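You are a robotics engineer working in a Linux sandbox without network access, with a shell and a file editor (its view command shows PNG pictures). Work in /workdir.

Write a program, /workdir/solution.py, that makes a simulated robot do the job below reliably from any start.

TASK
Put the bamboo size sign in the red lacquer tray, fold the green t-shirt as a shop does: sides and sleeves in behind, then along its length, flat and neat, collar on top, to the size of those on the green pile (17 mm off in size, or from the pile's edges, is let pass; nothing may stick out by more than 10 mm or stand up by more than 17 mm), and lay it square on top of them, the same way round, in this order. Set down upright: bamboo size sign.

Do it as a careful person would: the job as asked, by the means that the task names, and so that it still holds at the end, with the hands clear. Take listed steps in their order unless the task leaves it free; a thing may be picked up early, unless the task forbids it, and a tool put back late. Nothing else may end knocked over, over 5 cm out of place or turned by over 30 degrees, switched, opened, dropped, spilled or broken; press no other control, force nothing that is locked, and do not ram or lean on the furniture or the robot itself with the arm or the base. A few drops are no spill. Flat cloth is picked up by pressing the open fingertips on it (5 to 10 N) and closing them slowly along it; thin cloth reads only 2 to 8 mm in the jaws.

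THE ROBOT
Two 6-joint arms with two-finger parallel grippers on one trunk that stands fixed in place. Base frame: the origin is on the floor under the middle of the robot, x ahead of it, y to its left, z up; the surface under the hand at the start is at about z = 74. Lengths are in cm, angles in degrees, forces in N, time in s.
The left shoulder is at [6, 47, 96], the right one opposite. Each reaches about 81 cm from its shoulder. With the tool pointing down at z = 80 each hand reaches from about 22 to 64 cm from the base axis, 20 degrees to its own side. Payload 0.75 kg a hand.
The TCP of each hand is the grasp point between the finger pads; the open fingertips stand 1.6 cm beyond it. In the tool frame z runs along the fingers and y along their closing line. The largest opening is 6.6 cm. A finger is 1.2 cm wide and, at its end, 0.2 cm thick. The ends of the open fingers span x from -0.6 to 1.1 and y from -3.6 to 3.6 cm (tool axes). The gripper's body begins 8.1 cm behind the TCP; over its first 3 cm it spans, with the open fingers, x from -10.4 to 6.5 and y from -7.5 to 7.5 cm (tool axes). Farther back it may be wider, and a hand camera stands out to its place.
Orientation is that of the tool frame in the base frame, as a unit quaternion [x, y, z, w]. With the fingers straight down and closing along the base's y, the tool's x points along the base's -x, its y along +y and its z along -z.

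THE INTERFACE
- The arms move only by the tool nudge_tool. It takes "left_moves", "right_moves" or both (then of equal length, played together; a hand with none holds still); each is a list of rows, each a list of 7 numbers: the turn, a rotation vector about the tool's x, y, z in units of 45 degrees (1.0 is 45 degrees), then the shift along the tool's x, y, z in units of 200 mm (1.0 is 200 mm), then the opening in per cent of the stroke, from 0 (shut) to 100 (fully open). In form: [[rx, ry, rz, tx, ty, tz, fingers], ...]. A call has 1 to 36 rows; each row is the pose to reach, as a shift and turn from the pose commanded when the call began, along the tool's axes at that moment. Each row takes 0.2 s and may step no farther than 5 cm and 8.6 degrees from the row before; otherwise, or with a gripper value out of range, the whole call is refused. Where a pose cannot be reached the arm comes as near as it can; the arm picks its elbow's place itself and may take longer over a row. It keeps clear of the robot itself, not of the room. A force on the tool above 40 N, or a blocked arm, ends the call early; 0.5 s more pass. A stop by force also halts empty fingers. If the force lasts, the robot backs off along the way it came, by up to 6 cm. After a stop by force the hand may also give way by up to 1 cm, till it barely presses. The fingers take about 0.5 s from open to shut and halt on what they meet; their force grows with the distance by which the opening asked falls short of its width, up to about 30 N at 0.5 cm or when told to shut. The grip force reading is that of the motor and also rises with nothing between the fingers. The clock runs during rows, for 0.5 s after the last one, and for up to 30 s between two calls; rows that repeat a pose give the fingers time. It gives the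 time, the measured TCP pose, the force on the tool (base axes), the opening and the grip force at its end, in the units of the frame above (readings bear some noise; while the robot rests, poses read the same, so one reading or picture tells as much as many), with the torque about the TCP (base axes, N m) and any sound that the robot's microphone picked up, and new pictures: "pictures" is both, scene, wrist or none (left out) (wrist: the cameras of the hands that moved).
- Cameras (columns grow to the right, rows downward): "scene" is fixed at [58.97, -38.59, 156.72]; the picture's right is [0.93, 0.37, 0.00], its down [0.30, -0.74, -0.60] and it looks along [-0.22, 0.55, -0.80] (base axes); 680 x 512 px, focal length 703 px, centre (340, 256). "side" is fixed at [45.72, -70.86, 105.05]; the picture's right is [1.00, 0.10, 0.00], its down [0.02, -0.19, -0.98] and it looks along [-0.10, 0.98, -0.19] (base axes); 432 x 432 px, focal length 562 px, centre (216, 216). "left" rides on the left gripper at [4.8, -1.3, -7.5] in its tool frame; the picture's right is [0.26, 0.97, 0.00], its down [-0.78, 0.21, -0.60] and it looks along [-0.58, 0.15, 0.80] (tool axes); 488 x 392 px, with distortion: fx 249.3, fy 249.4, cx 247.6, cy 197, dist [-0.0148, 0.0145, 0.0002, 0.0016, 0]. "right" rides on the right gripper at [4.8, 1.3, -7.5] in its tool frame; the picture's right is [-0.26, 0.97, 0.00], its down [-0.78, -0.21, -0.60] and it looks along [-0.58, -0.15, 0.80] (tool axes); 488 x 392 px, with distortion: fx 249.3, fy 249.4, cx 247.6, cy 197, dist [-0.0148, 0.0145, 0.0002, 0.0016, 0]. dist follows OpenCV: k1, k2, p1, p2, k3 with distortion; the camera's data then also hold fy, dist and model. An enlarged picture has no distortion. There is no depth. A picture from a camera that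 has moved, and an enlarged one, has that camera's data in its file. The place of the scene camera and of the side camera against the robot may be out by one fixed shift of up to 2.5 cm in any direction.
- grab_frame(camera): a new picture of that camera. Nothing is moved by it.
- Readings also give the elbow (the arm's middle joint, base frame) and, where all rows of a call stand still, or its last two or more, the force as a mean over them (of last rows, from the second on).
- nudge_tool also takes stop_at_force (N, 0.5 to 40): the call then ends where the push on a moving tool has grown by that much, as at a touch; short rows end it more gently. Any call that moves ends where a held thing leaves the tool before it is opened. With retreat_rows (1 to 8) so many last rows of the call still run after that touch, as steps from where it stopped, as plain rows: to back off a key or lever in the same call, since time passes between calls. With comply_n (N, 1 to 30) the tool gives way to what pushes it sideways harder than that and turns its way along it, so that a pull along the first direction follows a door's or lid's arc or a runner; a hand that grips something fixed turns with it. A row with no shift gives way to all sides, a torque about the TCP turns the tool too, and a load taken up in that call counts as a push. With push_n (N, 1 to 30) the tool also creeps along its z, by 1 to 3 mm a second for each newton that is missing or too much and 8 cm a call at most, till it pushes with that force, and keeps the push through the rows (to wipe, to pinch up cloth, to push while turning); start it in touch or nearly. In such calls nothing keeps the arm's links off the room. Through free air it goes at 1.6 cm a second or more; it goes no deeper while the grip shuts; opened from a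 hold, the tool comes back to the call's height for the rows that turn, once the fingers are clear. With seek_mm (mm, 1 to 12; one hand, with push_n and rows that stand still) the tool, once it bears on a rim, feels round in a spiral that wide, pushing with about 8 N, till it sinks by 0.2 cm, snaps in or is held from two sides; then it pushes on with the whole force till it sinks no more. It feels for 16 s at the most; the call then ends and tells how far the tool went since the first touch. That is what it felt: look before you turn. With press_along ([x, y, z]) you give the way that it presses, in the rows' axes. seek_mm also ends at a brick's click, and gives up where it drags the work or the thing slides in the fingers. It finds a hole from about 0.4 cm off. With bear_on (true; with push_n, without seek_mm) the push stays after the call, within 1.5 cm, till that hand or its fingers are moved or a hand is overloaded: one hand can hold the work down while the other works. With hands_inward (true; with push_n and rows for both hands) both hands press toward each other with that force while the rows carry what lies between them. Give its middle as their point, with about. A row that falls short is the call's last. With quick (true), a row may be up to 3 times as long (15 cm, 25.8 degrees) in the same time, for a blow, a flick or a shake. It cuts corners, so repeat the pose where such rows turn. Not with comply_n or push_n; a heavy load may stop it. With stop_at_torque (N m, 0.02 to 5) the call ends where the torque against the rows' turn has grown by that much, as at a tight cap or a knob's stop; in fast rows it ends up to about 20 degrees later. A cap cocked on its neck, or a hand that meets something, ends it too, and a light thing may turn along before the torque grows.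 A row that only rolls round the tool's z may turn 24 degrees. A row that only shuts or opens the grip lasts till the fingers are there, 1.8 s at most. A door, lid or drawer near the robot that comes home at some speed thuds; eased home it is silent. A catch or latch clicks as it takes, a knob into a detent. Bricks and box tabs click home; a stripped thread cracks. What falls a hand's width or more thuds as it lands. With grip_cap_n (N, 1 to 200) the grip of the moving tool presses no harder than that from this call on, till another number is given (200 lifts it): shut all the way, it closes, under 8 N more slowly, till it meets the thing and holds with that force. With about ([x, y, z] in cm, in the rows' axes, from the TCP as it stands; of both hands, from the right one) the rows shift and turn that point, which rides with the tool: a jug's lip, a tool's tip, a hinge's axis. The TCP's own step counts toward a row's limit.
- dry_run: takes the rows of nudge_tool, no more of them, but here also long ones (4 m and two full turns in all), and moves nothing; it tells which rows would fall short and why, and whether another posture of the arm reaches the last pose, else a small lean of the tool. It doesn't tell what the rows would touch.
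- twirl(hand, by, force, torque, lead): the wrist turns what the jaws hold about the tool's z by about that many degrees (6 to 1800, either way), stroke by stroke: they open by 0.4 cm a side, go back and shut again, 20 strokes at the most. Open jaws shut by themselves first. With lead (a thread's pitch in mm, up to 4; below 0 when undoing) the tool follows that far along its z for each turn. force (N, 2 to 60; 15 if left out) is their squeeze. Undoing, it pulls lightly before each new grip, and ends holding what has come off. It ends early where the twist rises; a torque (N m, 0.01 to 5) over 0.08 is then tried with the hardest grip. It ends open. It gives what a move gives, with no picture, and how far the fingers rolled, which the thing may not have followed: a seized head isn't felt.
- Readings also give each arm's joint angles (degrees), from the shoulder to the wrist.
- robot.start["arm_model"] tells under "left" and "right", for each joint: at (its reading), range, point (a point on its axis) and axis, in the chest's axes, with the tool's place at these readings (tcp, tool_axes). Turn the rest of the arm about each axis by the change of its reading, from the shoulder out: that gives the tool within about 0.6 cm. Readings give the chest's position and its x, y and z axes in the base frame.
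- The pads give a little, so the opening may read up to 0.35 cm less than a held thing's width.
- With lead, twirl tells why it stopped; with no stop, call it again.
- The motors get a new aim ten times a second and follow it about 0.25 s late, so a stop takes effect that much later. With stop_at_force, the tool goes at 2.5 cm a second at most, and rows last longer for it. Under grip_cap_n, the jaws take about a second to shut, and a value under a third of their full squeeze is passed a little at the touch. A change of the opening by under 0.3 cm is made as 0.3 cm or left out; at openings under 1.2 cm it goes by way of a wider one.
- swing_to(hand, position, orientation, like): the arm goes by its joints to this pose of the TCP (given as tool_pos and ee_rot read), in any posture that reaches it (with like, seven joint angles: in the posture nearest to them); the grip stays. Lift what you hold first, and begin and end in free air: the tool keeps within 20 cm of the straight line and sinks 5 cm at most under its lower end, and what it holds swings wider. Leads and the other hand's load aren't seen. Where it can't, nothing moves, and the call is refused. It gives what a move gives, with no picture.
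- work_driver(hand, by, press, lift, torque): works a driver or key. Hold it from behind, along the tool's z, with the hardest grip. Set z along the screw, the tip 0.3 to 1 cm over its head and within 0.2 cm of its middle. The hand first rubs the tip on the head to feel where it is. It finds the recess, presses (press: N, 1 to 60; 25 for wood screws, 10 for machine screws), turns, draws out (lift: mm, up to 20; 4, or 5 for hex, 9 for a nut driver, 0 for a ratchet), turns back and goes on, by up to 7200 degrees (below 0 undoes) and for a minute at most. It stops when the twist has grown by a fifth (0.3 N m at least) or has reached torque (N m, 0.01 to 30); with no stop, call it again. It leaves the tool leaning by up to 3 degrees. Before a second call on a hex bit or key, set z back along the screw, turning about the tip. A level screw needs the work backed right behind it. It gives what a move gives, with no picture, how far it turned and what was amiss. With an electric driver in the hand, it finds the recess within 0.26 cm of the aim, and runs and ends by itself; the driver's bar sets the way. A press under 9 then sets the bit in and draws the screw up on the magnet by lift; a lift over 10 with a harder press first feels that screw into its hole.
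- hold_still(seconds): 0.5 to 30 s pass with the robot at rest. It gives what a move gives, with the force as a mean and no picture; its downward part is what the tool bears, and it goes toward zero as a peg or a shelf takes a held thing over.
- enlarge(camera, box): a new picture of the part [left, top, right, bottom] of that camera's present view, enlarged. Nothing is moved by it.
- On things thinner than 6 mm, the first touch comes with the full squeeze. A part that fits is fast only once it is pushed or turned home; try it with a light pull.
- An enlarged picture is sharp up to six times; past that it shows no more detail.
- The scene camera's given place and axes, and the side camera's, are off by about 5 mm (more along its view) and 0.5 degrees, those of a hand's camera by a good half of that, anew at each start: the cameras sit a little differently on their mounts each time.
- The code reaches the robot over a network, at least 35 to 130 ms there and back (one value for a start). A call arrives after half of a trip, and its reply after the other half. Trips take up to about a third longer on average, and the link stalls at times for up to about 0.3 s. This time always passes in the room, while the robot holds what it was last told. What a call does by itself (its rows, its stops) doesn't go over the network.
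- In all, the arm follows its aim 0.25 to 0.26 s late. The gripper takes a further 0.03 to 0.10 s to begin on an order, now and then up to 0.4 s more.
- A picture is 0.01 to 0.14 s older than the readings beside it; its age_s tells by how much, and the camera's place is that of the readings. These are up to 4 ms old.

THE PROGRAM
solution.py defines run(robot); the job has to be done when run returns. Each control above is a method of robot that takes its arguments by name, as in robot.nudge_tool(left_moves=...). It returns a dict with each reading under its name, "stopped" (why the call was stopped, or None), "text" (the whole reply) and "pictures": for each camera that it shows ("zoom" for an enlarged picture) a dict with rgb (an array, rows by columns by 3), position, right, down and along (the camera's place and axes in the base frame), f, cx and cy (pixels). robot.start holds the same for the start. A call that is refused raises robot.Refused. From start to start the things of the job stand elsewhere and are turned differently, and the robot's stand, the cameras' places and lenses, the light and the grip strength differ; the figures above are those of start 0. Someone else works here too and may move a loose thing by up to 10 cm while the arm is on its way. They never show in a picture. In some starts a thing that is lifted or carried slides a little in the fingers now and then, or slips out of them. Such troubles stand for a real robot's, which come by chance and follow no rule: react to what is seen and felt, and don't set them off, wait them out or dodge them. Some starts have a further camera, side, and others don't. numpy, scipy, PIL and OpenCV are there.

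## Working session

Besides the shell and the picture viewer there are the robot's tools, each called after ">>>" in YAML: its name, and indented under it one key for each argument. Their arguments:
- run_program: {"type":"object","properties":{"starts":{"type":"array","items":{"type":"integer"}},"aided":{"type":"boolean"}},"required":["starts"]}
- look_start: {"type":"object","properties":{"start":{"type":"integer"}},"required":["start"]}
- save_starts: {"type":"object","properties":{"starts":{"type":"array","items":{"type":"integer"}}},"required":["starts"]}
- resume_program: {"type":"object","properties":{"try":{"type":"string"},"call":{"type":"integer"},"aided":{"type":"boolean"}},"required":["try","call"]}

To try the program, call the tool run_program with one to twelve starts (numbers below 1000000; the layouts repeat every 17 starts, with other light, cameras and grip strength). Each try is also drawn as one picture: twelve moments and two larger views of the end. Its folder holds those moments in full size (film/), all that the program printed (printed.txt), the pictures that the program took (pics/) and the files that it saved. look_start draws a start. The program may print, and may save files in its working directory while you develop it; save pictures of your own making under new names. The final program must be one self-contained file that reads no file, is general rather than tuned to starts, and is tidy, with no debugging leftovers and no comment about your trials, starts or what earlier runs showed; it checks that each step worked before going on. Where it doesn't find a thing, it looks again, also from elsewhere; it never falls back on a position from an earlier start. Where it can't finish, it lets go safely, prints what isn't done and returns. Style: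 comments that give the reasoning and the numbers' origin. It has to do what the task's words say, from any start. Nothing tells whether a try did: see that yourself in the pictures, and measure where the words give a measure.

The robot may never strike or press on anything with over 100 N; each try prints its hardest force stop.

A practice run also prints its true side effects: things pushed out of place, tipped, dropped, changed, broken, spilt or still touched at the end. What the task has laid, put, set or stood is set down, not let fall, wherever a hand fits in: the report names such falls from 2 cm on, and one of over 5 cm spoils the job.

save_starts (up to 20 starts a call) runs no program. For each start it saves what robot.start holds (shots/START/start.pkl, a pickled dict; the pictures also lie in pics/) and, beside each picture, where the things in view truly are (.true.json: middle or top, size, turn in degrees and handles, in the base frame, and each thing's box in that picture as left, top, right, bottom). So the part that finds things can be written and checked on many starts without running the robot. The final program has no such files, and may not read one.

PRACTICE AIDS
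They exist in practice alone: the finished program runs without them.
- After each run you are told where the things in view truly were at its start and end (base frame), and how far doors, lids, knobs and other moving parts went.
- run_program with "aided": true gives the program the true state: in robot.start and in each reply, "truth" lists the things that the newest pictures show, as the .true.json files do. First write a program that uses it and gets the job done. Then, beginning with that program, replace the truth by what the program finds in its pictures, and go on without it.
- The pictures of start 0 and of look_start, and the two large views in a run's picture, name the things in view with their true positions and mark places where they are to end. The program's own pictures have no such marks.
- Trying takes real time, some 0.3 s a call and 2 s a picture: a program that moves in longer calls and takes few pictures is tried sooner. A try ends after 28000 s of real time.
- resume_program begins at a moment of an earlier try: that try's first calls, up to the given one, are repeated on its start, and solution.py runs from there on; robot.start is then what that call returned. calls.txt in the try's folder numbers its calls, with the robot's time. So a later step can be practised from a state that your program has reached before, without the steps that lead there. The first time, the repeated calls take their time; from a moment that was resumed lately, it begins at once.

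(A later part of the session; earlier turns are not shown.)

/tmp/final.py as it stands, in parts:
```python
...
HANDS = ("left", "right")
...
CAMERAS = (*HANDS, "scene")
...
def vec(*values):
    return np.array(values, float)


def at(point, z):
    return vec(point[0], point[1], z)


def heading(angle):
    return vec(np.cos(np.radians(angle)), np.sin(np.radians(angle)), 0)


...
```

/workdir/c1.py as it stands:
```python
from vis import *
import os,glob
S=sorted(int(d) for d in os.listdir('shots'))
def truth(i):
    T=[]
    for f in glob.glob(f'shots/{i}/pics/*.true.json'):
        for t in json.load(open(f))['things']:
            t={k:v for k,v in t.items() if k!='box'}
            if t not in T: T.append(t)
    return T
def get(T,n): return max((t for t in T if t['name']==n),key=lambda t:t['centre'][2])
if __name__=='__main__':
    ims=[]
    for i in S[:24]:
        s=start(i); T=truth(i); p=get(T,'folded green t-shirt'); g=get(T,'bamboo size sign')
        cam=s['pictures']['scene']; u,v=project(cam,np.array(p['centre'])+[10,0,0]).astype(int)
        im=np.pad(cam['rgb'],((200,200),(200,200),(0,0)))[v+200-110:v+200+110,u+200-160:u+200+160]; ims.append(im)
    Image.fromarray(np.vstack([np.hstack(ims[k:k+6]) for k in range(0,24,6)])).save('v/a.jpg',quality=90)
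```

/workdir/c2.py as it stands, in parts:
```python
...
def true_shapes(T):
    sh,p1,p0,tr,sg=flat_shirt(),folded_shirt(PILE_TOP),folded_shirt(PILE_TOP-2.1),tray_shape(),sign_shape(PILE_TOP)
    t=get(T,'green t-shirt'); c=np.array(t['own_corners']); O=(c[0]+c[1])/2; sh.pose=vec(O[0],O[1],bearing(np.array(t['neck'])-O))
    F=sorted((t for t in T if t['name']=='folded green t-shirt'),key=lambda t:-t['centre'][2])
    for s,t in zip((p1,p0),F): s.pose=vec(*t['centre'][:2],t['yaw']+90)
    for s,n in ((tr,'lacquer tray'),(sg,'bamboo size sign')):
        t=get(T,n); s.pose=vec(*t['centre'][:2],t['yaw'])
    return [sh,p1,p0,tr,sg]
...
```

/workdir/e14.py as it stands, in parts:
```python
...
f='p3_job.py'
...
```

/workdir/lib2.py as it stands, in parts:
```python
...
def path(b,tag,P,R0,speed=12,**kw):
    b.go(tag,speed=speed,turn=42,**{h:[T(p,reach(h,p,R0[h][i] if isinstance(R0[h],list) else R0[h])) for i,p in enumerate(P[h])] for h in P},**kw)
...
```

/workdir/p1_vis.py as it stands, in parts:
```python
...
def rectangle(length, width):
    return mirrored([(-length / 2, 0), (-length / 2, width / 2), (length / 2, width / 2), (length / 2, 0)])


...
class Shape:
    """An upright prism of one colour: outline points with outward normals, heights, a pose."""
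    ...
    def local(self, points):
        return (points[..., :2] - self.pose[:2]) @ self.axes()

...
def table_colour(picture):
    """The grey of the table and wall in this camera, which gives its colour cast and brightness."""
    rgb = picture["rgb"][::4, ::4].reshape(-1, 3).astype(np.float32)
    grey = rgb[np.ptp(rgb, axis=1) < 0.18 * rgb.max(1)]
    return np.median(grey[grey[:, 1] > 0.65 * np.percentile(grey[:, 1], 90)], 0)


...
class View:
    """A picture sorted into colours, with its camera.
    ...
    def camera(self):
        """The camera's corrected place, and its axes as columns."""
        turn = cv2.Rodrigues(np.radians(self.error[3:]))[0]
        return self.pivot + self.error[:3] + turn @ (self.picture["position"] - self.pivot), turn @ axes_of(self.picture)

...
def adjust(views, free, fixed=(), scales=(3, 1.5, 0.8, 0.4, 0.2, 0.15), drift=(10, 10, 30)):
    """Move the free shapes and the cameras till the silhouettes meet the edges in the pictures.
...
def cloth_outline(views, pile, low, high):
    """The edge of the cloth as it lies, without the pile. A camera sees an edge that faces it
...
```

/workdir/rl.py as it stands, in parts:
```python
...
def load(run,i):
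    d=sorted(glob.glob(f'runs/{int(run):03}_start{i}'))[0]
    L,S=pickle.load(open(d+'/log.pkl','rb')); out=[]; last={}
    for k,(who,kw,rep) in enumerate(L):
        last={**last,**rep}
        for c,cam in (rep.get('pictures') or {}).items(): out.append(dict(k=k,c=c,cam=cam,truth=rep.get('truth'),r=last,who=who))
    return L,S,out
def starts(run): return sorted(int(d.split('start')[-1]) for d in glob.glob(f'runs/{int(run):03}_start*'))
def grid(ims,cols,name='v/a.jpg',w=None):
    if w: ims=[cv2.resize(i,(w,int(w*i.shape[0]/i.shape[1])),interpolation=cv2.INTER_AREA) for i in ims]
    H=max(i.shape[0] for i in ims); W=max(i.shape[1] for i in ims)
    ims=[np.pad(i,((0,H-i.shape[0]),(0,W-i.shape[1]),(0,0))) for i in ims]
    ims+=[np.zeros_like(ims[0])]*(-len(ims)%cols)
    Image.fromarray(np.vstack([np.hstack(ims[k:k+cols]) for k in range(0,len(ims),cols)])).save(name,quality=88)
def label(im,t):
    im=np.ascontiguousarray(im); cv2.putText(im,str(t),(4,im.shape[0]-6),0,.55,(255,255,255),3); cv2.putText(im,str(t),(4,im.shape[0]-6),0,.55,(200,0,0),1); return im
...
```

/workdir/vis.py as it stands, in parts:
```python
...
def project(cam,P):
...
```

>>> run_program:
  starts: [1020,1022,1023,1024,1026,1027,1028,1029,1030,1032,1033,1036]
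  aided: false

```text
start 1020: the program ran to its end; ended at 207 s after 144 calls; force stops 0; side effects: none; picture: runs/026_start1020/film.png
truly, at the start (base frame, cm): bamboo size sign middle [33.2, 31.3, 80.9], turned -83.0 degrees; red lacquer tray top [64.4, 30.9, 74.5], turned -81.0 degrees; green t-shirt middle [44.7, -6.5, 74.2], its own corners (two of the hem, then the upper outer ends) [[21.9, 10.6, 74.2], [21.2, -22.7, 74.2], [55.7, -32.0, 74.3], [56.7, 18.5, 74.3]], the middle of its top edge [65.0, -6.9, 74.2], 100% lying open; folded green t-shirt middle [33.5, 31.7, 77.1], turned -87.0 degrees; folded green t-shirt middle [34.7, 31.1, 75.0], turned -90.0 degrees; lacquer tray middle [64.4, 30.9, 74.6], turned -81.0 degrees; tea towel middle [37.4, 58.1, 75.4], its own corners [[40.0, 56.5, 74.1], [45.5, 52.7, 74.1], [32.6, 50.9, 74.1], [26.9, 67.8, 74.7]], 37% lying open
truly, at the end (base frame, cm): bamboo size sign middle [65.2, 31.2, 77.2], turned -69.0 degrees; red lacquer tray top [64.4, 30.9, 74.5], turned -81.0 degrees; green t-shirt middle [32.0, 31.3, 79.2], its own corners (two of the hem, then the upper outer ends) [[42.6, 39.8, 78.3], [41.6, 27.6, 78.7], [36.0, 35.3, 78.7], [37.6, 26.1, 79.7]], the middle of its top edge [43.4, 30.8, 78.3], 30% lying open; folded green t-shirt middle [33.7, 31.4, 77.1], turned -88.0 degrees; folded green t-shirt middle [35.2, 31.3, 75.0], turned -89.0 degrees

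start 1022: the program ran to its end; ended at 211 s after 144 calls; force stops 0; side effects: none; picture: runs/026_start1022/film.png
truly, at the start (base frame, cm): bamboo size sign middle [33.1, 32.9, 80.9], turned -81.0 degrees; red lacquer tray top [63.3, 33.7, 74.5], turned -67.0 degrees; green t-shirt middle [47.5, -6.2, 74.2], its own corners (two of the hem, then the upper outer ends) [[24.6, 10.7, 74.2], [24.2, -22.6, 74.2], [58.7, -31.6, 74.3], [59.2, 18.9, 74.2]], the middle of its top edge [67.8, -6.5, 74.2], 100% lying open; folded green t-shirt middle [33.4, 33.3, 77.1], turned -85.0 degrees; folded green t-shirt middle [34.8, 32.9, 75.0], turned -87.0 degrees; tea towel middle [37.4, 58.1, 75.4], its own corners [[40.0, 56.5, 74.1], [45.5, 52.7, 74.1], [32.6, 50.9, 74.1], [26.9, 67.8, 74.7]], 37% lying open; lacquer tray middle [63.3, 33.7, 74.6], turned -67.0 degrees
truly, at the end (base frame, cm): bamboo size sign middle [63.8, 33.9, 77.2], turned -65.0 degrees; red lacquer tray top [63.3, 33.7, 74.5], turned -67.0 degrees; green t-shirt middle [31.4, 35.2, 79.4], its own corners (two of the hem, then the upper outer ends) [[40.2, 39.4, 79.5], [41.4, 31.4, 78.6], [32.7, 40.6, 79.2], [38.8, 33.0, 80.0]], the middle of its top edge [42.6, 36.8, 78.3], 28% lying open; folded green t-shirt middle [32.8, 34.7, 77.1], turned -82.0 degrees; folded green t-shirt middle [34.2, 35.4, 75.0], turned -83.0 degrees

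start 1023: the program ran to its end; ended at 194 s after 144 calls; force stops 0; side effects: none; picture: runs/026_start1023/film.png
truly, at the start (base frame, cm): bamboo size sign middle [33.2, 32.7, 80.9], turned -82.0 degrees; red lacquer tray top [57.6, 32.3, 74.5], turned -81.0 degrees; green t-shirt middle [47.0, -6.0, 74.2], its own corners (two of the hem, then the upper outer ends) [[25.9, 13.2, 74.2], [22.1, -19.9, 74.2], [55.6, -32.3, 74.3], [61.2, 17.8, 74.3]], the middle of its top edge [67.2, -8.2, 74.2], 100% lying open; folded green t-shirt middle [33.5, 33.0, 77.1], turned -86.0 degrees; folded green t-shirt middle [34.8, 32.5, 75.0], turned -89.0 degrees; lacquer tray middle [57.6, 32.3, 74.6], turned -81.0 degrees; tea towel middle [37.4, 58.1, 75.4], its own corners [[40.0, 56.5, 74.1], [45.5, 52.7, 74.1], [32.6, 50.9, 74.1], [26.9, 67.8, 74.7]], 37% lying open
truly, at the end (base frame, cm): bamboo size sign middle [57.9, 32.0, 77.2], turned -86.0 degrees; red lacquer tray top [57.6, 32.3, 74.5], turned -81.0 degrees; green t-shirt middle [33.7, 32.8, 79.2], its own corners (two of the hem, then the upper outer ends) [[44.3, 40.3, 78.8], [44.0, 27.6, 79.0], [36.9, 36.5, 78.6], [38.0, 27.7, 79.5]], the middle of its top edge [45.1, 32.4, 78.4], 29% lying open; folded green t-shirt middle [34.4, 32.3, 77.1], turned -92.0 degrees; folded green t-shirt middle [35.6, 31.9, 75.0], turned -93.0 degrees

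start 1024: the program ran to its end; ended at 195 s after 144 calls; force stops 0; side effects: none; picture: runs/026_start1024/film.png
truly, at the start (base frame, cm): bamboo size sign middle [33.1, 30.3, 80.9], turned -85.0 degrees; red lacquer tray top [62.0, 31.5, 74.5], turned -59.0 degrees; green t-shirt middle [47.4, -6.9, 74.2], its own corners (two of the hem, then the upper outer ends) [[26.2, 12.2, 74.2], [22.6, -20.9, 74.2], [56.1, -33.2, 74.3], [61.3, 16.9, 74.2]], the middle of its top edge [67.6, -9.1, 74.2], 100% lying open; folded green t-shirt middle [33.4, 30.6, 77.1], turned -89.0 degrees; folded green t-shirt middle [34.5, 29.9, 75.0], turned -91.0 degrees; tea towel middle [37.4, 58.1, 75.4], its own corners [[40.0, 56.5, 74.1], [45.5, 52.7, 74.1], [32.6, 50.9, 74.1], [26.9, 67.8, 74.7]], 37% lying open; lacquer tray middle [62.0, 31.5, 74.6], turned -59.0 degrees
truly, at the end (base frame, cm): bamboo size sign middle [62.6, 31.3, 77.2], turned -58.0 degrees; red lacquer tray top [62.0, 31.5, 74.5], turned -59.0 degrees; green t-shirt middle [32.3, 30.7, 79.3], its own corners (two of the hem, then the upper outer ends) [[42.4, 33.2, 78.8], [41.8, 26.3, 78.7], [35.5, 36.0, 79.3], [36.5, 25.9, 79.6]], the middle of its top edge [43.8, 30.5, 78.3], 27% lying open; folded green t-shirt middle [33.7, 30.3, 77.1], turned -92.0 degrees; folded green t-shirt middle [35.0, 30.3, 75.0], turned -92.0 degrees

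start 1026: the program ran to its end; ended at 205 s after 152 calls; force stops 0; side effects: none; picture: runs/026_start1026/film.png
truly, at the start (base frame, cm): bamboo size sign middle [33.4, 32.3, 80.9], turned -81.0 degrees; red lacquer tray top [58.5, 34.1, 74.5], turned -100.0 degrees; green t-shirt middle [47.4, -5.6, 74.2], its own corners (two of the hem, then the upper outer ends) [[25.5, 12.8, 74.2], [23.1, -20.4, 74.2], [57.0, -31.5, 74.3], [60.5, 18.7, 74.3]], the middle of its top edge [67.6, -7.0, 74.2], 100% lying open; folded green t-shirt middle [33.7, 32.6, 77.1], turned -85.0 degrees; folded green t-shirt middle [35.0, 32.2, 75.0], turned -87.0 degrees; lacquer tray middle [58.5, 34.1, 74.6], turned -100.0 degrees; tea towel middle [37.4, 58.1, 75.4], its own corners [[40.0, 56.5, 74.1], [45.5, 52.7, 74.1], [32.6, 50.9, 74.1], [26.9, 67.8, 74.7]], 37% lying open
truly, at the end (base frame, cm): bamboo size sign middle [59.3, 33.9, 77.2], turned -99.0 degrees; red lacquer tray top [58.5, 34.1, 74.5], turned -100.0 degrees; green t-shirt middle [32.8, 32.7, 79.3], its own corners (two of the hem, then the upper outer ends) [[42.6, 37.8, 78.4], [43.1, 28.8, 78.7], [33.8, 38.7, 79.1], [39.2, 28.0, 79.6]], the middle of its top edge [44.4, 33.2, 78.3], 27% lying open; folded green t-shirt middle [33.9, 32.1, 77.1], turned -86.0 degrees; folded green t-shirt middle [35.4, 32.6, 75.0], turned -86.0 degrees

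start 1027: the program ran to its end; ended at 188 s after 144 calls; force stops 0; side effects: none; picture: runs/026_start1027/film.png
truly, at the start (base frame, cm): bamboo size sign middle [33.0, 31.4, 80.9], turned -90.0 degrees; red lacquer tray top [62.0, 36.7, 74.5], turned -90.0 degrees; green t-shirt middle [45.7, -7.1, 74.2], its own corners (two of the hem, then the upper outer ends) [[25.3, 12.9, 74.2], [20.3, -20.0, 74.2], [53.2, -33.8, 74.3], [60.9, 16.1, 74.3]], the middle of its top edge [65.8, -10.2, 74.2], 100% lying open; folded green t-shirt middle [33.3, 31.7, 77.1], turned -94.0 degrees; folded green t-shirt middle [34.3, 30.4, 75.0], turned -97.0 degrees; tea towel middle [37.4, 58.1, 75.4], its own corners [[40.0, 56.5, 74.1], [45.5, 52.7, 74.1], [32.6, 50.9, 74.1], [26.9, 67.8, 74.7]], 37% lying open; lacquer tray middle [62.0, 36.7, 74.6], turned -90.0 degrees
truly, at the end (base frame, cm): bamboo size sign middle [61.8, 36.9, 77.2], turned -91.0 degrees; red lacquer tray top [62.0, 36.7, 74.5], turned -90.0 degrees; green t-shirt middle [33.0, 31.2, 79.2], its own corners (two of the hem, then the upper outer ends) [[45.1, 36.8, 78.4], [41.8, 24.9, 78.9], [36.4, 35.5, 79.1], [37.9, 25.1, 79.9]], the middle of its top edge [43.9, 27.4, 78.3], 30% lying open; folded green t-shirt middle [34.2, 31.1, 77.1], turned -99.0 degrees; folded green t-shirt middle [35.2, 30.1, 75.0], turned -101.0 degrees

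start 1028: the program ran to its end; ended at 209 s after 143 calls; force stops 0; side effects: none; picture: runs/026_start1028/film.png
truly, at the start (base frame, cm): bamboo size sign middle [28.7, 32.2, 80.9], turned -86.0 degrees; red lacquer tray top [55.6, 29.4, 74.5], turned -85.0 degrees; green t-shirt middle [41.5, -6.7, 74.2], its own corners (two of the hem, then the upper outer ends) [[18.7, 10.4, 74.2], [18.0, -22.9, 74.2], [52.5, -32.2, 74.3], [53.5, 18.3, 74.3]], the middle of its top edge [61.8, -7.1, 74.2], 100% lying open; folded green t-shirt middle [29.1, 32.6, 77.1], turned -90.0 degrees; folded green t-shirt middle [30.1, 31.7, 75.0], turned -92.0 degrees; tea towel middle [32.4, 58.1, 75.4], its own corners [[35.0, 56.5, 74.1], [40.5, 52.7, 74.1], [27.6, 50.9, 74.1], [21.9, 67.8, 74.7]], 37% lying open; lacquer tray middle [55.6, 29.4, 74.6], turned -85.0 degrees
truly, at the end (base frame, cm): bamboo size sign middle [56.0, 30.1, 77.2], turned -82.0 degrees; red lacquer tray top [55.6, 29.4, 74.5], turned -85.0 degrees; green t-shirt middle [29.6, 31.5, 79.3], its own corners (two of the hem, then the upper outer ends) [[38.6, 33.0, 79.5], [38.8, 26.5, 78.6], [33.7, 38.3, 79.8], [35.6, 26.0, 79.6]], the middle of its top edge [41.3, 31.8, 78.3], 27% lying open; folded green t-shirt middle [30.4, 31.9, 77.1], turned -89.0 degrees; folded green t-shirt middle [31.6, 32.0, 75.0], turned -89.0 degrees

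start 1029: the program ran to its end; ended at 204 s after 153 calls; force stops 0; side effects: none; picture: runs/026_start1029/film.png
truly, at the start (base frame, cm): bamboo size sign middle [32.8, 29.7, 80.9], turned -90.0 degrees; red lacquer tray top [60.4, 32.7, 74.5], turned -95.0 degrees; green t-shirt middle [47.2, -7.0, 74.2], its own corners (two of the hem, then the upper outer ends) [[25.8, 11.9, 74.2], [22.5, -21.3, 74.2], [56.2, -33.2, 74.3], [61.1, 17.0, 74.3]], the middle of its top edge [67.4, -8.9, 74.2], 100% lying open; folded green t-shirt middle [33.1, 30.0, 77.1], turned -93.0 degrees; folded green t-shirt middle [34.1, 28.8, 75.0], turned -96.0 degrees; tea towel middle [37.4, 58.1, 75.4], its own corners [[40.0, 56.5, 74.1], [45.5, 52.7, 74.1], [32.6, 50.9, 74.1], [26.9, 67.8, 74.7]], 37% lying open; lacquer tray middle [60.4, 32.7, 74.6], turned -95.0 degrees
truly, at the end (base frame, cm): bamboo size sign middle [61.1, 32.9, 77.2], turned -94.0 degrees; red lacquer tray top [60.4, 32.7, 74.5], turned -95.0 degrees; green t-shirt middle [31.6, 30.0, 79.3], its own corners (two of the hem, then the upper outer ends) [[42.4, 33.3, 78.9], [40.2, 24.7, 78.9], [35.6, 33.5, 79.1], [37.9, 25.8, 80.0]], the middle of its top edge [42.7, 28.2, 78.3], 28% lying open; folded green t-shirt middle [33.6, 29.5, 77.1], turned -94.0 degrees; folded green t-shirt middle [34.7, 29.2, 75.0], turned -95.0 degrees

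start 1030: the program ran to its end; ended at 200 s after 154 calls; force stops 0; side effects: none; picture: runs/026_start1030/film.png
truly, at the start (base frame, cm): bamboo size sign middle [37.9, 29.6, 80.9], turned -79.0 degrees; red lacquer tray top [62.3, 30.3, 74.5], turned -81.0 degrees; green t-shirt middle [51.0, -12.2, 74.2], its own corners (two of the hem, then the upper outer ends) [[30.7, 7.8, 74.2], [25.6, -25.1, 74.2], [58.4, -38.8, 74.2], [66.2, 11.0, 74.3]], the middle of its top edge [71.1, -15.3, 74.2], 100% lying open; folded green t-shirt middle [38.1, 29.9, 77.1], turned -83.0 degrees; folded green t-shirt middle [39.5, 29.7, 75.0], turned -86.0 degrees; lacquer tray middle [62.3, 30.3, 74.6], turned -81.0 degrees; tea towel middle [42.4, 53.1, 75.4], its own corners [[45.0, 51.5, 74.1], [50.5, 47.7, 74.1], [37.6, 45.9, 74.1], [31.9, 62.8, 74.7]], 37% lying open
truly, at the end (base frame, cm): bamboo size sign middle [62.5, 30.2, 77.2], turned -82.0 degrees; red lacquer tray top [62.3, 30.3, 74.5], turned -81.0 degrees; green t-shirt middle [35.4, 28.6, 79.4], its own corners (two of the hem, then the upper outer ends) [[44.7, 32.8, 78.5], [44.7, 26.5, 78.6], [37.9, 33.4, 79.1], [42.1, 25.0, 79.7]], the middle of its top edge [47.0, 29.6, 78.3], 28% lying open; folded green t-shirt middle [36.9, 29.1, 77.1], turned -84.0 degrees; folded green t-shirt middle [38.8, 29.8, 75.0], turned -84.0 degrees

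start 1032: the program ran to its end; ended at 218 s after 155 calls; force stops 0; side effects: none; picture: runs/026_start1032/film.png
truly, at the start (base frame, cm): bamboo size sign middle [38.3, 30.3, 80.9], turned -87.0 degrees; red lacquer tray top [60.5, 34.6, 74.5], turned -98.0 degrees; green t-shirt middle [49.4, -10.7, 74.2], its own corners (two of the hem, then the upper outer ends) [[27.4, 7.4, 74.2], [25.2, -25.8, 74.2], [59.2, -36.7, 74.3], [62.5, 13.7, 74.3]], the middle of its top edge [69.7, -12.1, 74.2], 100% lying open; folded green t-shirt middle [38.7, 30.6, 77.1], turned -91.0 degrees; folded green t-shirt middle [39.7, 29.7, 75.0], turned -93.0 degrees; lacquer tray middle [60.5, 34.6, 74.6], turned -98.0 degrees; tea towel middle [42.4, 53.1, 75.4], its own corners [[45.0, 51.5, 74.1], [50.5, 47.7, 74.1], [37.6, 45.9, 74.1], [31.9, 62.8, 74.7]], 37% lying open
truly, at the end (base frame, cm): bamboo size sign middle [61.2, 34.6, 77.2], turned -95.0 degrees; red lacquer tray top [60.5, 34.6, 74.5], turned -98.0 degrees; green t-shirt middle [36.4, 30.2, 79.4], its own corners (two of the hem, then the upper outer ends) [[45.2, 31.4, 79.6], [45.9, 25.5, 78.6], [37.6, 36.1, 79.1], [42.0, 25.2, 79.6]], the middle of its top edge [48.3, 30.0, 78.3], 28% lying open; folded green t-shirt middle [37.9, 30.5, 77.1], turned -89.0 degrees; folded green t-shirt middle [39.3, 30.4, 75.0], turned -90.0 degrees

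start 1033: the program ran to its end; ended at 194 s after 144 calls; force stops 0; side effects: none; picture: runs/026_start1033/film.png
truly, at the start (base frame, cm): bamboo size sign middle [32.9, 30.7, 80.9], turned -86.0 degrees; red lacquer tray top [61.2, 27.8, 74.5], turned -90.0 degrees; green t-shirt middle [49.2, -12.3, 74.2], its own corners (two of the hem, then the upper outer ends) [[27.4, 6.1, 74.2], [24.9, -27.1, 74.2], [58.7, -38.3, 74.3], [62.5, 12.0, 74.2]], the middle of its top edge [69.4, -13.8, 74.2], 100% lying open; folded green t-shirt middle [33.2, 31.0, 77.1], turned -90.0 degrees; folded green t-shirt middle [34.3, 30.2, 75.0], turned -93.0 degrees; lacquer tray middle [61.2, 27.8, 74.6], turned -90.0 degrees; tea towel middle [37.4, 53.1, 75.4], its own corners [[40.0, 51.5, 74.1], [45.5, 47.7, 74.1], [32.6, 45.9, 74.1], [26.9, 62.8, 74.7]], 37% lying open
truly, at the end (base frame, cm): bamboo size sign middle [61.5, 27.7, 77.2], turned -89.0 degrees; red lacquer tray top [61.2, 27.8, 74.5], turned -90.0 degrees; green t-shirt middle [32.1, 29.9, 79.3], its own corners (two of the hem, then the upper outer ends) [[41.5, 32.9, 79.2], [40.9, 24.5, 78.7], [36.4, 34.7, 79.3], [38.0, 24.7, 79.6]], the middle of its top edge [44.1, 29.8, 78.3], 29% lying open; folded green t-shirt middle [33.6, 30.2, 77.1], turned -90.0 degrees; folded green t-shirt middle [34.7, 30.1, 75.0], turned -90.0 degrees

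start 1036: the program ran to its end; ended at 198 s after 145 calls; force stops 0; side effects: none; picture: runs/026_start1036/film.png
truly, at the start (base frame, cm): bamboo size sign middle [38.4, 31.2, 80.9], turned -90.0 degrees; red lacquer tray top [65.3, 29.7, 74.5], turned -93.0 degrees; green t-shirt middle [50.4, -12.1, 74.2], its own corners (two of the hem, then the upper outer ends) [[29.4, 7.2, 74.2], [25.5, -25.9, 74.2], [58.8, -38.5, 74.3], [64.7, 11.6, 74.3]], the middle of its top edge [70.6, -14.4, 74.2], 100% lying open; folded green t-shirt middle [38.7, 31.5, 77.1], turned -94.0 degrees; folded green t-shirt middle [39.7, 30.2, 75.0], turned -96.0 degrees
truly, at the end (base frame, cm): bamboo size sign middle [65.7, 29.5, 77.2], turned -76.0 degrees; red lacquer tray top [65.3, 29.7, 74.5], turned -93.0 degrees; green t-shirt middle [36.7, 31.1, 79.3], its own corners (two of the hem, then the upper outer ends) [[47.0, 33.0, 78.3], [45.5, 26.9, 79.1], [40.8, 35.5, 79.1], [40.5, 24.1, 79.6]], the middle of its top edge [48.5, 30.4, 78.3], 28% lying open; folded green t-shirt middle [38.7, 31.3, 77.1], turned -97.0 degrees; folded green t-shirt middle [40.1, 30.5, 75.0], turned -97.0 degrees
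```

```bash
cd /workdir; for d in runs/026_*; do echo "$d: $(cat $d/printed.txt | head -5)"; done; ls runs/026_start1020/pics | tr '\n' ' ' | sed 's/[0-9]*_[a-z]*.json //g'; cat runs/026_start1020/pics/002_left.json; cat vis.py | head -40; ls runs/026_start1020 runs/026_start1020/film; tail -12 runs/026_start1020/calls.txt; head -30 c2.py
```

```text
runs/026_start1020: 
runs/026_start1022: 
runs/026_start1023: 
runs/026_start1024: 
runs/026_start1026: 
runs/026_start1027: 
runs/026_start1028: 
runs/026_start1029: 
runs/026_start1030: 
runs/026_start1032: 
runs/026_start1033: 
runs/026_start1036: 
000_left.png 000_right.png 000_scene.png 000_side.png 002_left.png 003_right.png 004_scene.png 006_left.png 013_left.png 014_right.png 015_scene.png 022_left.png 023_right.png 024_scene.png 027_left.png 028_right.png 035_left.png 036_right.png 037_scene.png 040_left.png 041_right.png 057_left.png 058_right.png 059_scene.png 062_left.png 063_right.png 076_left.png 077_right.png 078_scene.png 081_left.png 082_right.png 089_left.png 090_right.png 091_scene.png 094_left.png 095_right.png 104_left.png 105_right.png 106_scene.png 117_left.png 118_right.png 119_scene.png 126_left.png 127_right.png 128_scene.png 131_left.png 132_right.png 135_left.png 136_right.png 157_left.png 158_right.png 159_scene.png 166_left.png 167_right.png 168_scene.png {"position": [29.75, 43.94, 124.77], "right": [0.9648, 0.2629, -0.0065], "down": [0.2153, -0.7757, 0.5933], "along": [0.1509, -0.5738, -0.805], "f": 249.3, "cx": 247.6, "cy": 197.0, "fy": 249.4, "dist": [-0.0148, 0.0145, 0.0002, 0.0016, 0], "model": "radial", "age_s": 0.047}import numpy as np, cv2, pickle, json
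from PIL import Image
def project(cam,P):
    P=np.asarray(P,float); d=P-np.asarray(cam['position'])
    z=d@np.asarray(cam['along']); z=np.where(z<1e-3,1e-3,z)
    x=d@np.asarray(cam['right'])/z; y=d@np.asarray(cam['down'])/z
    if 'dist' in cam and cam['dist'] is not None:
        k1,k2,p1,p2,k3=cam['dist']; r2=np.minimum(x*x+y*y,4)
        s=1+k1*r2+k2*r2*r2+k3*r2**3
        x,y=x*s+2*p1*x*y+p2*(r2+2*x*x),y*s+p1*(r2+2*y*y)+2*p2*x*y
    return np.stack([cam['f']*x+cam['cx'],cam.get('fy',cam['f'])*y+cam['cy']],-1)
def top(cam,z=74.3,x0=10,x1=80,y0=-50,y1=50,s=10,grid=True):
    X,Y=np.meshgrid(np.arange(x1,x0,-1/s),np.arange(y1,y0,-1/s),indexing='ij')
    uv=(project(cam,np.stack([X,Y,np.full_like(X,z)],-1))-0.5).astype(np.float32)
    im=cv2.remap(cam['rgb'],uv[...,0],uv[...,1],cv2.INTER_LINEAR)
    if grid:
        o=im.copy()
        for x in range(int(np.ceil(x0/5))*5,int(x1),5):
            r=int((x1-x)*s); cv2.line(o,(0,r),(im.shape[1],r),(255,255,0),1)
        for y in range(int(np.ceil(y0/5))*5,int(y1),5):
            c=int((y1-y)*s); cv2.line(o,(c,0),(c,im.shape[0]),(255,255,0),1)
        im=cv2.addWeighted(im,.8,o,.2,0)
        for x in range(int(np.ceil(x0/10))*10,int(x1),10): cv2.putText(im,str(x),(0,int((x1-x)*s)),0,.4,(255,255,0))
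        for y in range(int(np.ceil(y0/10))*10,int(y1),10): cv2.putText(im,str(y),(int((y1-y)*s),10),0,.4,(255,255,0))
    return im
def ray(cam,u,v):
    x=(u-cam['cx'])/cam['f']; y=(v-cam['cy'])/cam.get('fy',cam['f'])
    return np.asarray(cam['along'])+x*np.asarray(cam['right'])+y*np.asarray(cam['down'])
def hit(cam,u,v,z,ax=2):
    d=ray(cam,u,v); p=np.asarray(cam['position']); return p+d*(z-p[ax])/d[ax]
def start(i): return pickle.load(open(f'shots/{i}/start.pkl','rb'))
def greenness(rgb):
    b=cv2.GaussianBlur(rgb.astype(np.float32),(0,0),.8)
    return (b[...,1]-(b[...,0]+b[...,2])/2)/(b[...,1]+10)
def pics(run):
    import glob
    L=pickle.load(open(glob.glob(f'runs/{run}*')[0]+'/log.pkl' if not __import__('os').path.isdir(f'runs/{run}') else f'runs/{run}/log.pkl','rb')); out=[]; last={}
    for k,(tag,rep,cmd) in enumerate(L):
        last={**last,**rep}
        for c,cam in (rep.get('pictures') or {}).items(): out.append((k,c,cam,rep.get('truth'),last))
runs/026_start1020:
calls.txt
film
film.png
pics
printed.txt
solution.py

runs/026_start1020/film:
00_0s.png
01_13s.png
02_33s.png
03_52s.png
04_69s.png
05_90s.png
06_105s.png
07_126s.png
08_142s.png
09_163s.png
10_195s.png
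11_207s.png
133 194.3 s nudge_tool
134 194.4 s grab_frame
135 194.5 s grab_frame
136 194.6 s grab_frame
137 197.2 s nudge_tool
138 198.6 s nudge_tool
139 202.6 s nudge_tool
140 204.0 s nudge_tool
141 207.0 s nudge_tool
142 207.1 s grab_frame
143 207.2 s grab_frame
144 207.3 s grab_frame
from c1 import S,truth,get,start
from PIL import Image
import time,sys
exec(open('p0_head.py').read()+open('p1_vis.py').read())
def tip(s,h):
    return np.array(s[h+'_tool_pos'])+1.6*Rotation.from_quat(s[h+'_ee_rot']).as_matrix()[:,2]
def true_shapes(T):
    sh,p1,p0,tr,sg=flat_shirt(),folded_shirt(PILE_TOP),folded_shirt(PILE_TOP-2.1),tray_shape(),sign_shape(PILE_TOP)
    t=get(T,'green t-shirt'); c=np.array(t['own_corners']); O=(c[0]+c[1])/2; sh.pose=vec(O[0],O[1],bearing(np.array(t['neck'])-O))
    F=sorted((t for t in T if t['name']=='folded green t-shirt'),key=lambda t:-t['centre'][2])
    for s,t in zip((p1,p0),F): s.pose=vec(*t['centre'][:2],t['yaw']+90)
    for s,n in ((tr,'lacquer tray'),(sg,'bamboo size sign')):
        t=get(T,n); s.pose=vec(*t['centre'][:2],t['yaw'])
    return [sh,p1,p0,tr,sg]
def px(v,P):
    o,a=v.camera(); d=(P-o)@a; d=d[d[:,2]>1]
    if not len(d): return np.zeros((0,2))
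    d=d[np.abs(d[:,:2]/d[:,2:]).max(1)<1.3]
    if not len(d): return np.zeros((0,2))
    return cv2.projectPoints(d,np.zeros(3),np.zeros(3),lens_of(v.picture),vec(*v.picture.get('dist',np.zeros(5))))[0][:,0]
def draw(v,shapes,k=1):
    im=cv2.resize(v.picture['rgb'],None,fx=k,fy=k,interpolation=cv2.INTER_CUBIC)
    def dots(P,c):
        for u,w in np.rint((P+.5)*k-.5).astype(int):
            if 0<=u<im.shape[1] and 0<=w<im.shape[0]: im[w,u]=c
    for s in shapes:
        for z in {s.levels[0],s.levels[-1]}:
            P=s.points[::2]@s.axes().T+s.pose[:2]; dots(px(v,np.column_stack([P,np.full(len(P),z)])),(255,0,255))
    o,a=v.camera()
    for c,col in (('green',(255,255,0)),('red',(0,255,255)),('wood',(0,0,255))):
```

```bash
cd /workdir && cat > endtruth.py <<'E'
# start: (top pile shirt x, y, turn), neck, hem corners, middle
E={1020:((33.7,31.4,-88),(43.4,30.8),((42.6,39.8),(41.6,27.6)),(32.0,31.3)),
1022:((32.8,34.7,-82),(42.6,36.8),((40.2,39.4),(41.4,31.4)),(31.4,35.2)),
1023:((34.4,32.3,-92),(45.1,32.4),((44.3,40.3),(44.0,27.6)),(33.7,32.8)),
1024:((33.7,30.3,-92),(43.8,30.5),((42.4,33.2),(41.8,26.3)),(32.3,30.7)),
1026:((33.9,32.1,-86),(44.4,33.2),((42.6,37.8),(43.1,28.8)),(32.8,32.7)),
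1027:((34.2,31.1,-99),(43.9,27.4),((45.1,36.8),(41.8,24.9)),(33.0,31.2)),
1028:((30.4,31.9,-89),(41.3,31.8),((38.6,33.0),(38.8,26.5)),(29.6,31.5)),
1029:((33.6,29.5,-94),(42.7,28.2),((42.4,33.3),(40.2,24.7)),(31.6,30.0)),
1030:((36.9,29.1,-84),(47.0,29.6),((44.7,32.8),(44.7,26.5)),(35.4,28.6)),
1032:((37.9,30.5,-89),(48.3,30.0),((45.2,31.4),(45.9,25.5)),(36.4,30.2)),
1033:((33.6,30.2,-90),(44.1,29.8),((41.5,32.9),(40.9,24.5)),(32.1,29.9)),
1036:((38.7,31.3,-97),(48.5,30.4),((47.0,33.0),(45.5,26.9)),(36.7,31.1)),
}
E
cat > endf.py <<'E'
"""python3 endf.py RUN cols cams [starts] : ends of final-file runs, rectified in the true pile frame"""
from rl import *
from endtruth import E
import json
run=int(sys.argv[1]); ims=[]; s=float(os.environ.get('S',14)); Z=float(os.environ.get('Z',79.5))
def pic(f):
    c=json.load(open(f[:-3]+'json')); c={k:np.array(v) if isinstance(v,list) else v for k,v in c.items()}; c['rgb']=np.array(Image.open(f).convert('RGB')); return c
def views(i):
    d=f'runs/{run:03}_start{i}/pics'; F={c:sorted(glob.glob(f'{d}/*_{c}.png')) for c in CAMERAS}
    piv={'left':vec(31,39,116),'right':vec(40,-37,114)}; V={}; G={}
    for c in CAMERAS:
        p=pic(F[c][1]); G[c]=table_colour(p); V[c]=View(p,G[c],piv.get(c,p['position']),(.6,2.5) if c in HANDS else (1.3,.5))
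    adjust(list(V.values()),[],true_shapes(truth(i%17)))
    return {c:View(pic(F[c][-1]),G[c],V[c].pivot,(.03,.05),V[c].error) for c in CAMERAS}
for i in list(map(int,sys.argv[4:])) or starts(run):
    pl=Shape('green',np.zeros((1,2)),0,[0],vec(*E[i][0])+(0,0,90)); V=views(i)
    a,b=pl.local(cloth_outline([V['left']],[],79.2,79.7).points).T; k=(abs(a)<16)&(abs(b)<14); a,b=a[k],b[k]
    print(i,'neck',pl.local(vec(*E[i][1])).round(1),'hem',*pl.local(np.array(E[i][2])).round(1),'mid',pl.local(vec(*E[i][3])).round(1),'outline along',np.percentile(a,(1,99.5)).round(1),'across',np.percentile(b,(1,99)).round(1))
    for c in sys.argv[3].split(','):
        v=V[c]; o,ax=v.camera(); cam={**v.picture,'position':o,'right':ax[:,0],'down':ax[:,1],'along':ax[:,2]}
        A,B=np.meshgrid(np.arange(15,-15,-1/s),np.arange(13,-13,-1/s),indexing='ij'); y=pl.yaw
        uv=(project(cam,at(pl.pose,Z)+A[...,None]*heading(y)+B[...,None]*heading(y+90))-.5).astype(np.float32)
        im=cv2.remap(cam['rgb'],uv[...,0],uv[...,1],cv2.INTER_CUBIC); g=np.median(im[100:-100,100:-100,1]); im=np.clip((im-.3*g)*170/(.7*g),0,255).astype(np.uint8)
        for m,col in ((0,(255,0,0)),(1.7,(255,255,0)),(-1.7,(255,255,0))):
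            cv2.rectangle(im,(int((13-9.45-m)*s),int((15-11.45-m)*s)),(int((13+9.45+m)*s),int((15+11.45+m)*s)),col,1)
        ims.append(label(im,f'{i} {c}'))
grid(ims,int(sys.argv[2]))
E
cat c1.py | head -20; S=14 python3 endf.py 26 4 left
```

```text
from vis import *
import os,glob
S=sorted(int(d) for d in os.listdir('shots'))
def truth(i):
    T=[]
    for f in glob.glob(f'shots/{i}/pics/*.true.json'):
        for t in json.load(open(f))['things']:
            t={k:v for k,v in t.items() if k!='box'}
            if t not in T: T.append(t)
    return T
def get(T,n): return max((t for t in T if t['name']==n),key=lambda t:t['centre'][2])
if __name__=='__main__':
    ims=[]
    for i in S[:24]:
        s=start(i); T=truth(i); p=get(T,'folded green t-shirt'); g=get(T,'bamboo size sign')
        cam=s['pictures']['scene']; u,v=project(cam,np.array(p['centre'])+[10,0,0]).astype(int)
        im=np.pad(cam['rgb'],((200,200),(200,200),(0,0)))[v+200-110:v+200+110,u+200-160:u+200+160]; ims.append(im)
    Image.fromarray(np.vstack([np.hstack(ims[k:k+6]) for k in range(0,24,6)])).save('v/a.jpg',quality=90)
1020 neck [ 9.7 -0.9] hem [9.2 8.1] [ 7.8 -4.1] mid [-1.7 -0. ] outline along [-12.4  10.8] across [-10.4  11.2]
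1022 neck [10.   0.7] hem [8.  3.6] [ 8.1 -4.5] mid [-1.3  0.7] outline along [-11.5  11.2] across [-9.  10.1]
1023 neck [10.7  0.5] hem [9.6 8.3] [ 9.8 -4.4] mid [-0.7  0.5] outline along [-11.2  11.5] across [-9.7 11.3]
1024 neck [10.1  0.6] hem [8.6 3.2] [ 8.2 -3.7] mid [-1.4  0.4] outline along [-11.9  10.7] across [-9.3 10.1]
1026 neck [10.6  0.4] hem [9.1 5.1] [ 8.9 -3.9] mid [-1.1  0.7] outline along [-11.3  11.4] across [-8.9 10.9]
1027 neck [10.2 -2.1] hem [9.9 7.3] [ 8.5 -4.9] mid [-1.2 -0.1] outline along [-11.8  11.3] across [-10.5  10.5]
1028 neck [10.9 -0.3] hem [8.2 1. ] [ 8.3 -5.5] mid [-0.8 -0.4] outline along [-9.1 11.7] across [-10.    9.6]
1029 neck [ 9.2 -0.7] hem [8.5 4.4] [ 6.9 -4.3] mid [-2.   0.4] outline along [-12.5  10.5] across [-10.6  10.2]
1030 neck [10.1 -0.6] hem [8.1 2.9] [ 7.5 -3.4] mid [-1.5 -0.3] outline along [-12.1  11.2] across [-9.6  9.9]
1032 neck [10.4 -0.7] hem [7.3 0.8] [ 7.9 -5.1] mid [-1.5 -0.3] outline along [-11.8  11.2] across [-9.6  9.3]
1033 neck [10.5 -0.4] hem [7.9 2.7] [ 7.3 -5.7] mid [-1.5 -0.3] outline along [-12.2  11.3] across [-9.9  9.7]
1036 neck [9.8 0.3] hem [8.  2.7] [ 7.3 -3.5] mid [-2.  -0.4] outline along [-12.3  10.4] across [-9.6  9.3]
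```

View /workdir/v/a.jpg

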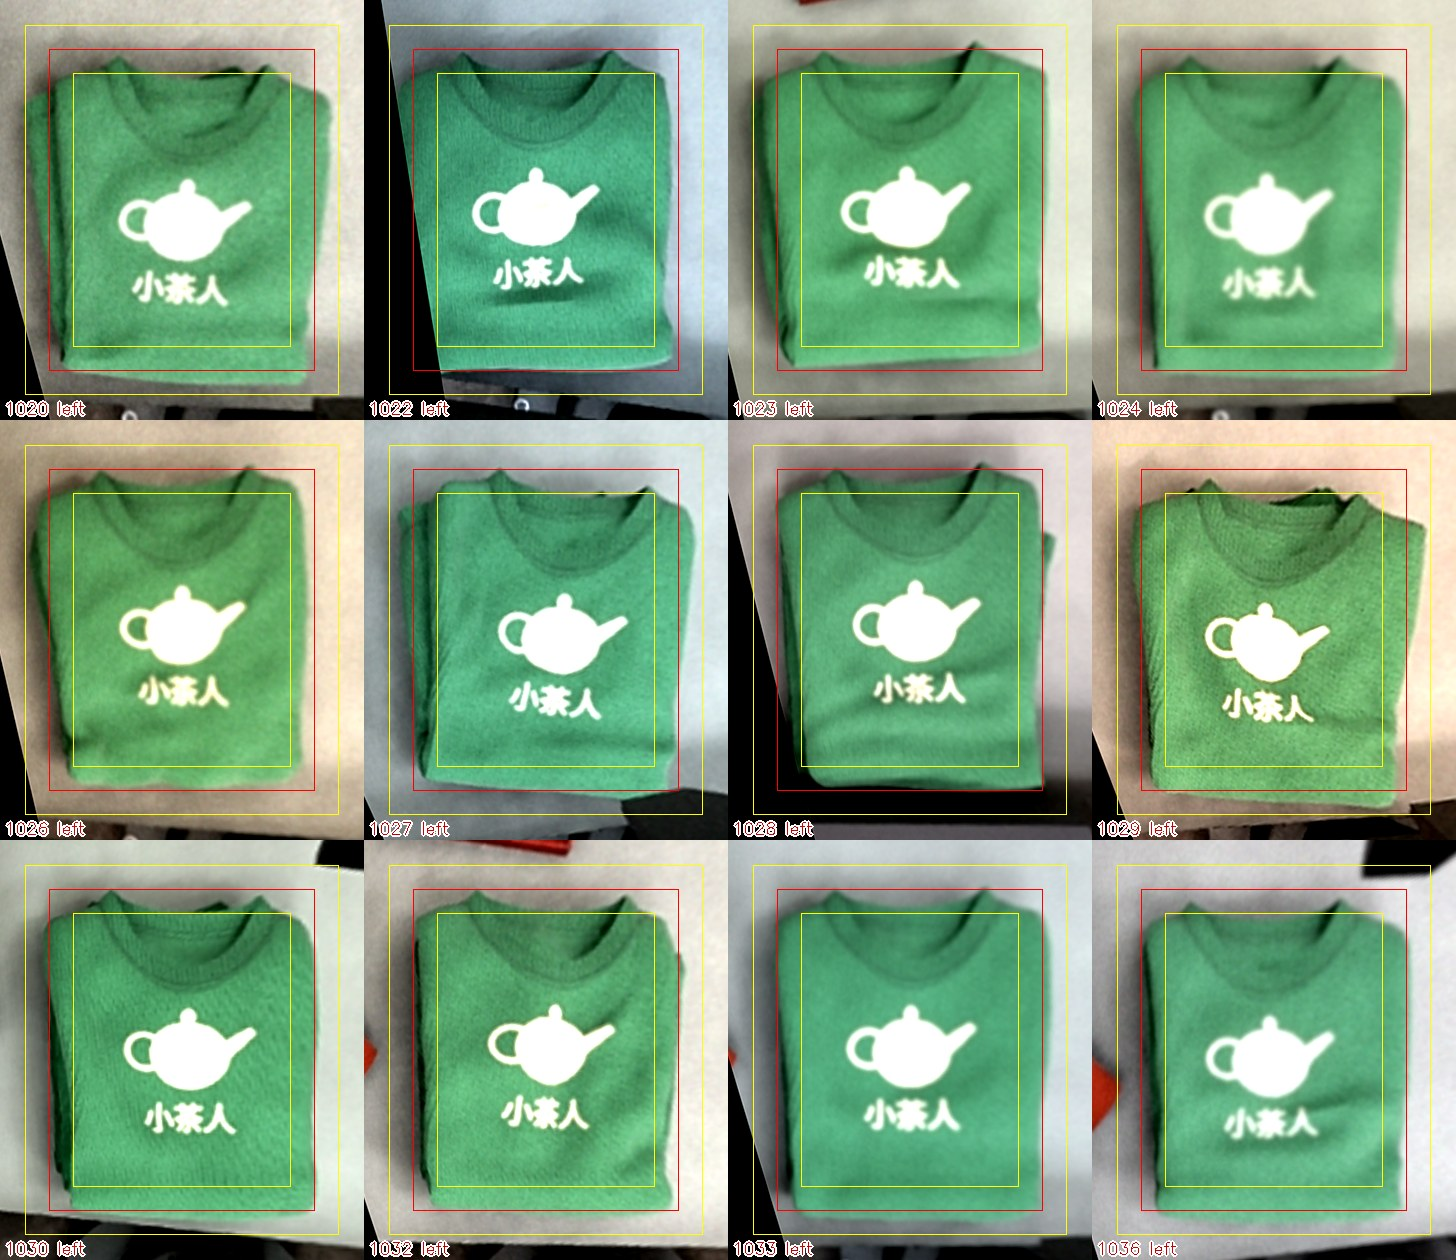

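```bash
cd /workdir && cat > t69.py <<'E'
"""python3 t69.py RUN cols 'cam:index,...' starts : raw pictures of final-file runs"""
from rl import *
run=int(sys.argv[1]); ims=[]
for i in sys.argv[4:]:
    for spec in sys.argv[3].split(','):
        c,n=spec.split(':'); f=sorted(glob.glob(f'runs/{run:03}_start{i}/pics/*_{c}.png'))[int(n)]
        import json
        cam=json.load(open(f[:-3]+'json')); im=np.array(Image.open(f).convert('RGB'))
        if os.environ.get('P') and (c=='scene' or cam['position'][2]>115):
            P=vec(*eval(os.environ['P'])); u,v=project(cam,P); r=int(float(os.environ.get('R',17))*cam['f']/np.linalg.norm(P-cam['position']))
            im=cv2.getRectSubPix(im,(2*r,int(1.6*r)),(u,v))
        im=cv2.resize(im,(400,320),interpolation=cv2.INTER_CUBIC); g=np.percentile(im[...,1],50); im=np.clip((im-.2*g)*150/(.8*g),0,255).astype(np.uint8)
        ims.append(label(im,f'{i} {os.path.basename(f)[:-4]}'))
grid(ims,int(sys.argv[2]))
E
P=38,-2,78 R=21 python3 t69.py 26 4 scene:6,scene:7,scene:8,left:-6 1020 1023 1027 1024
```

```text
(no output)
```

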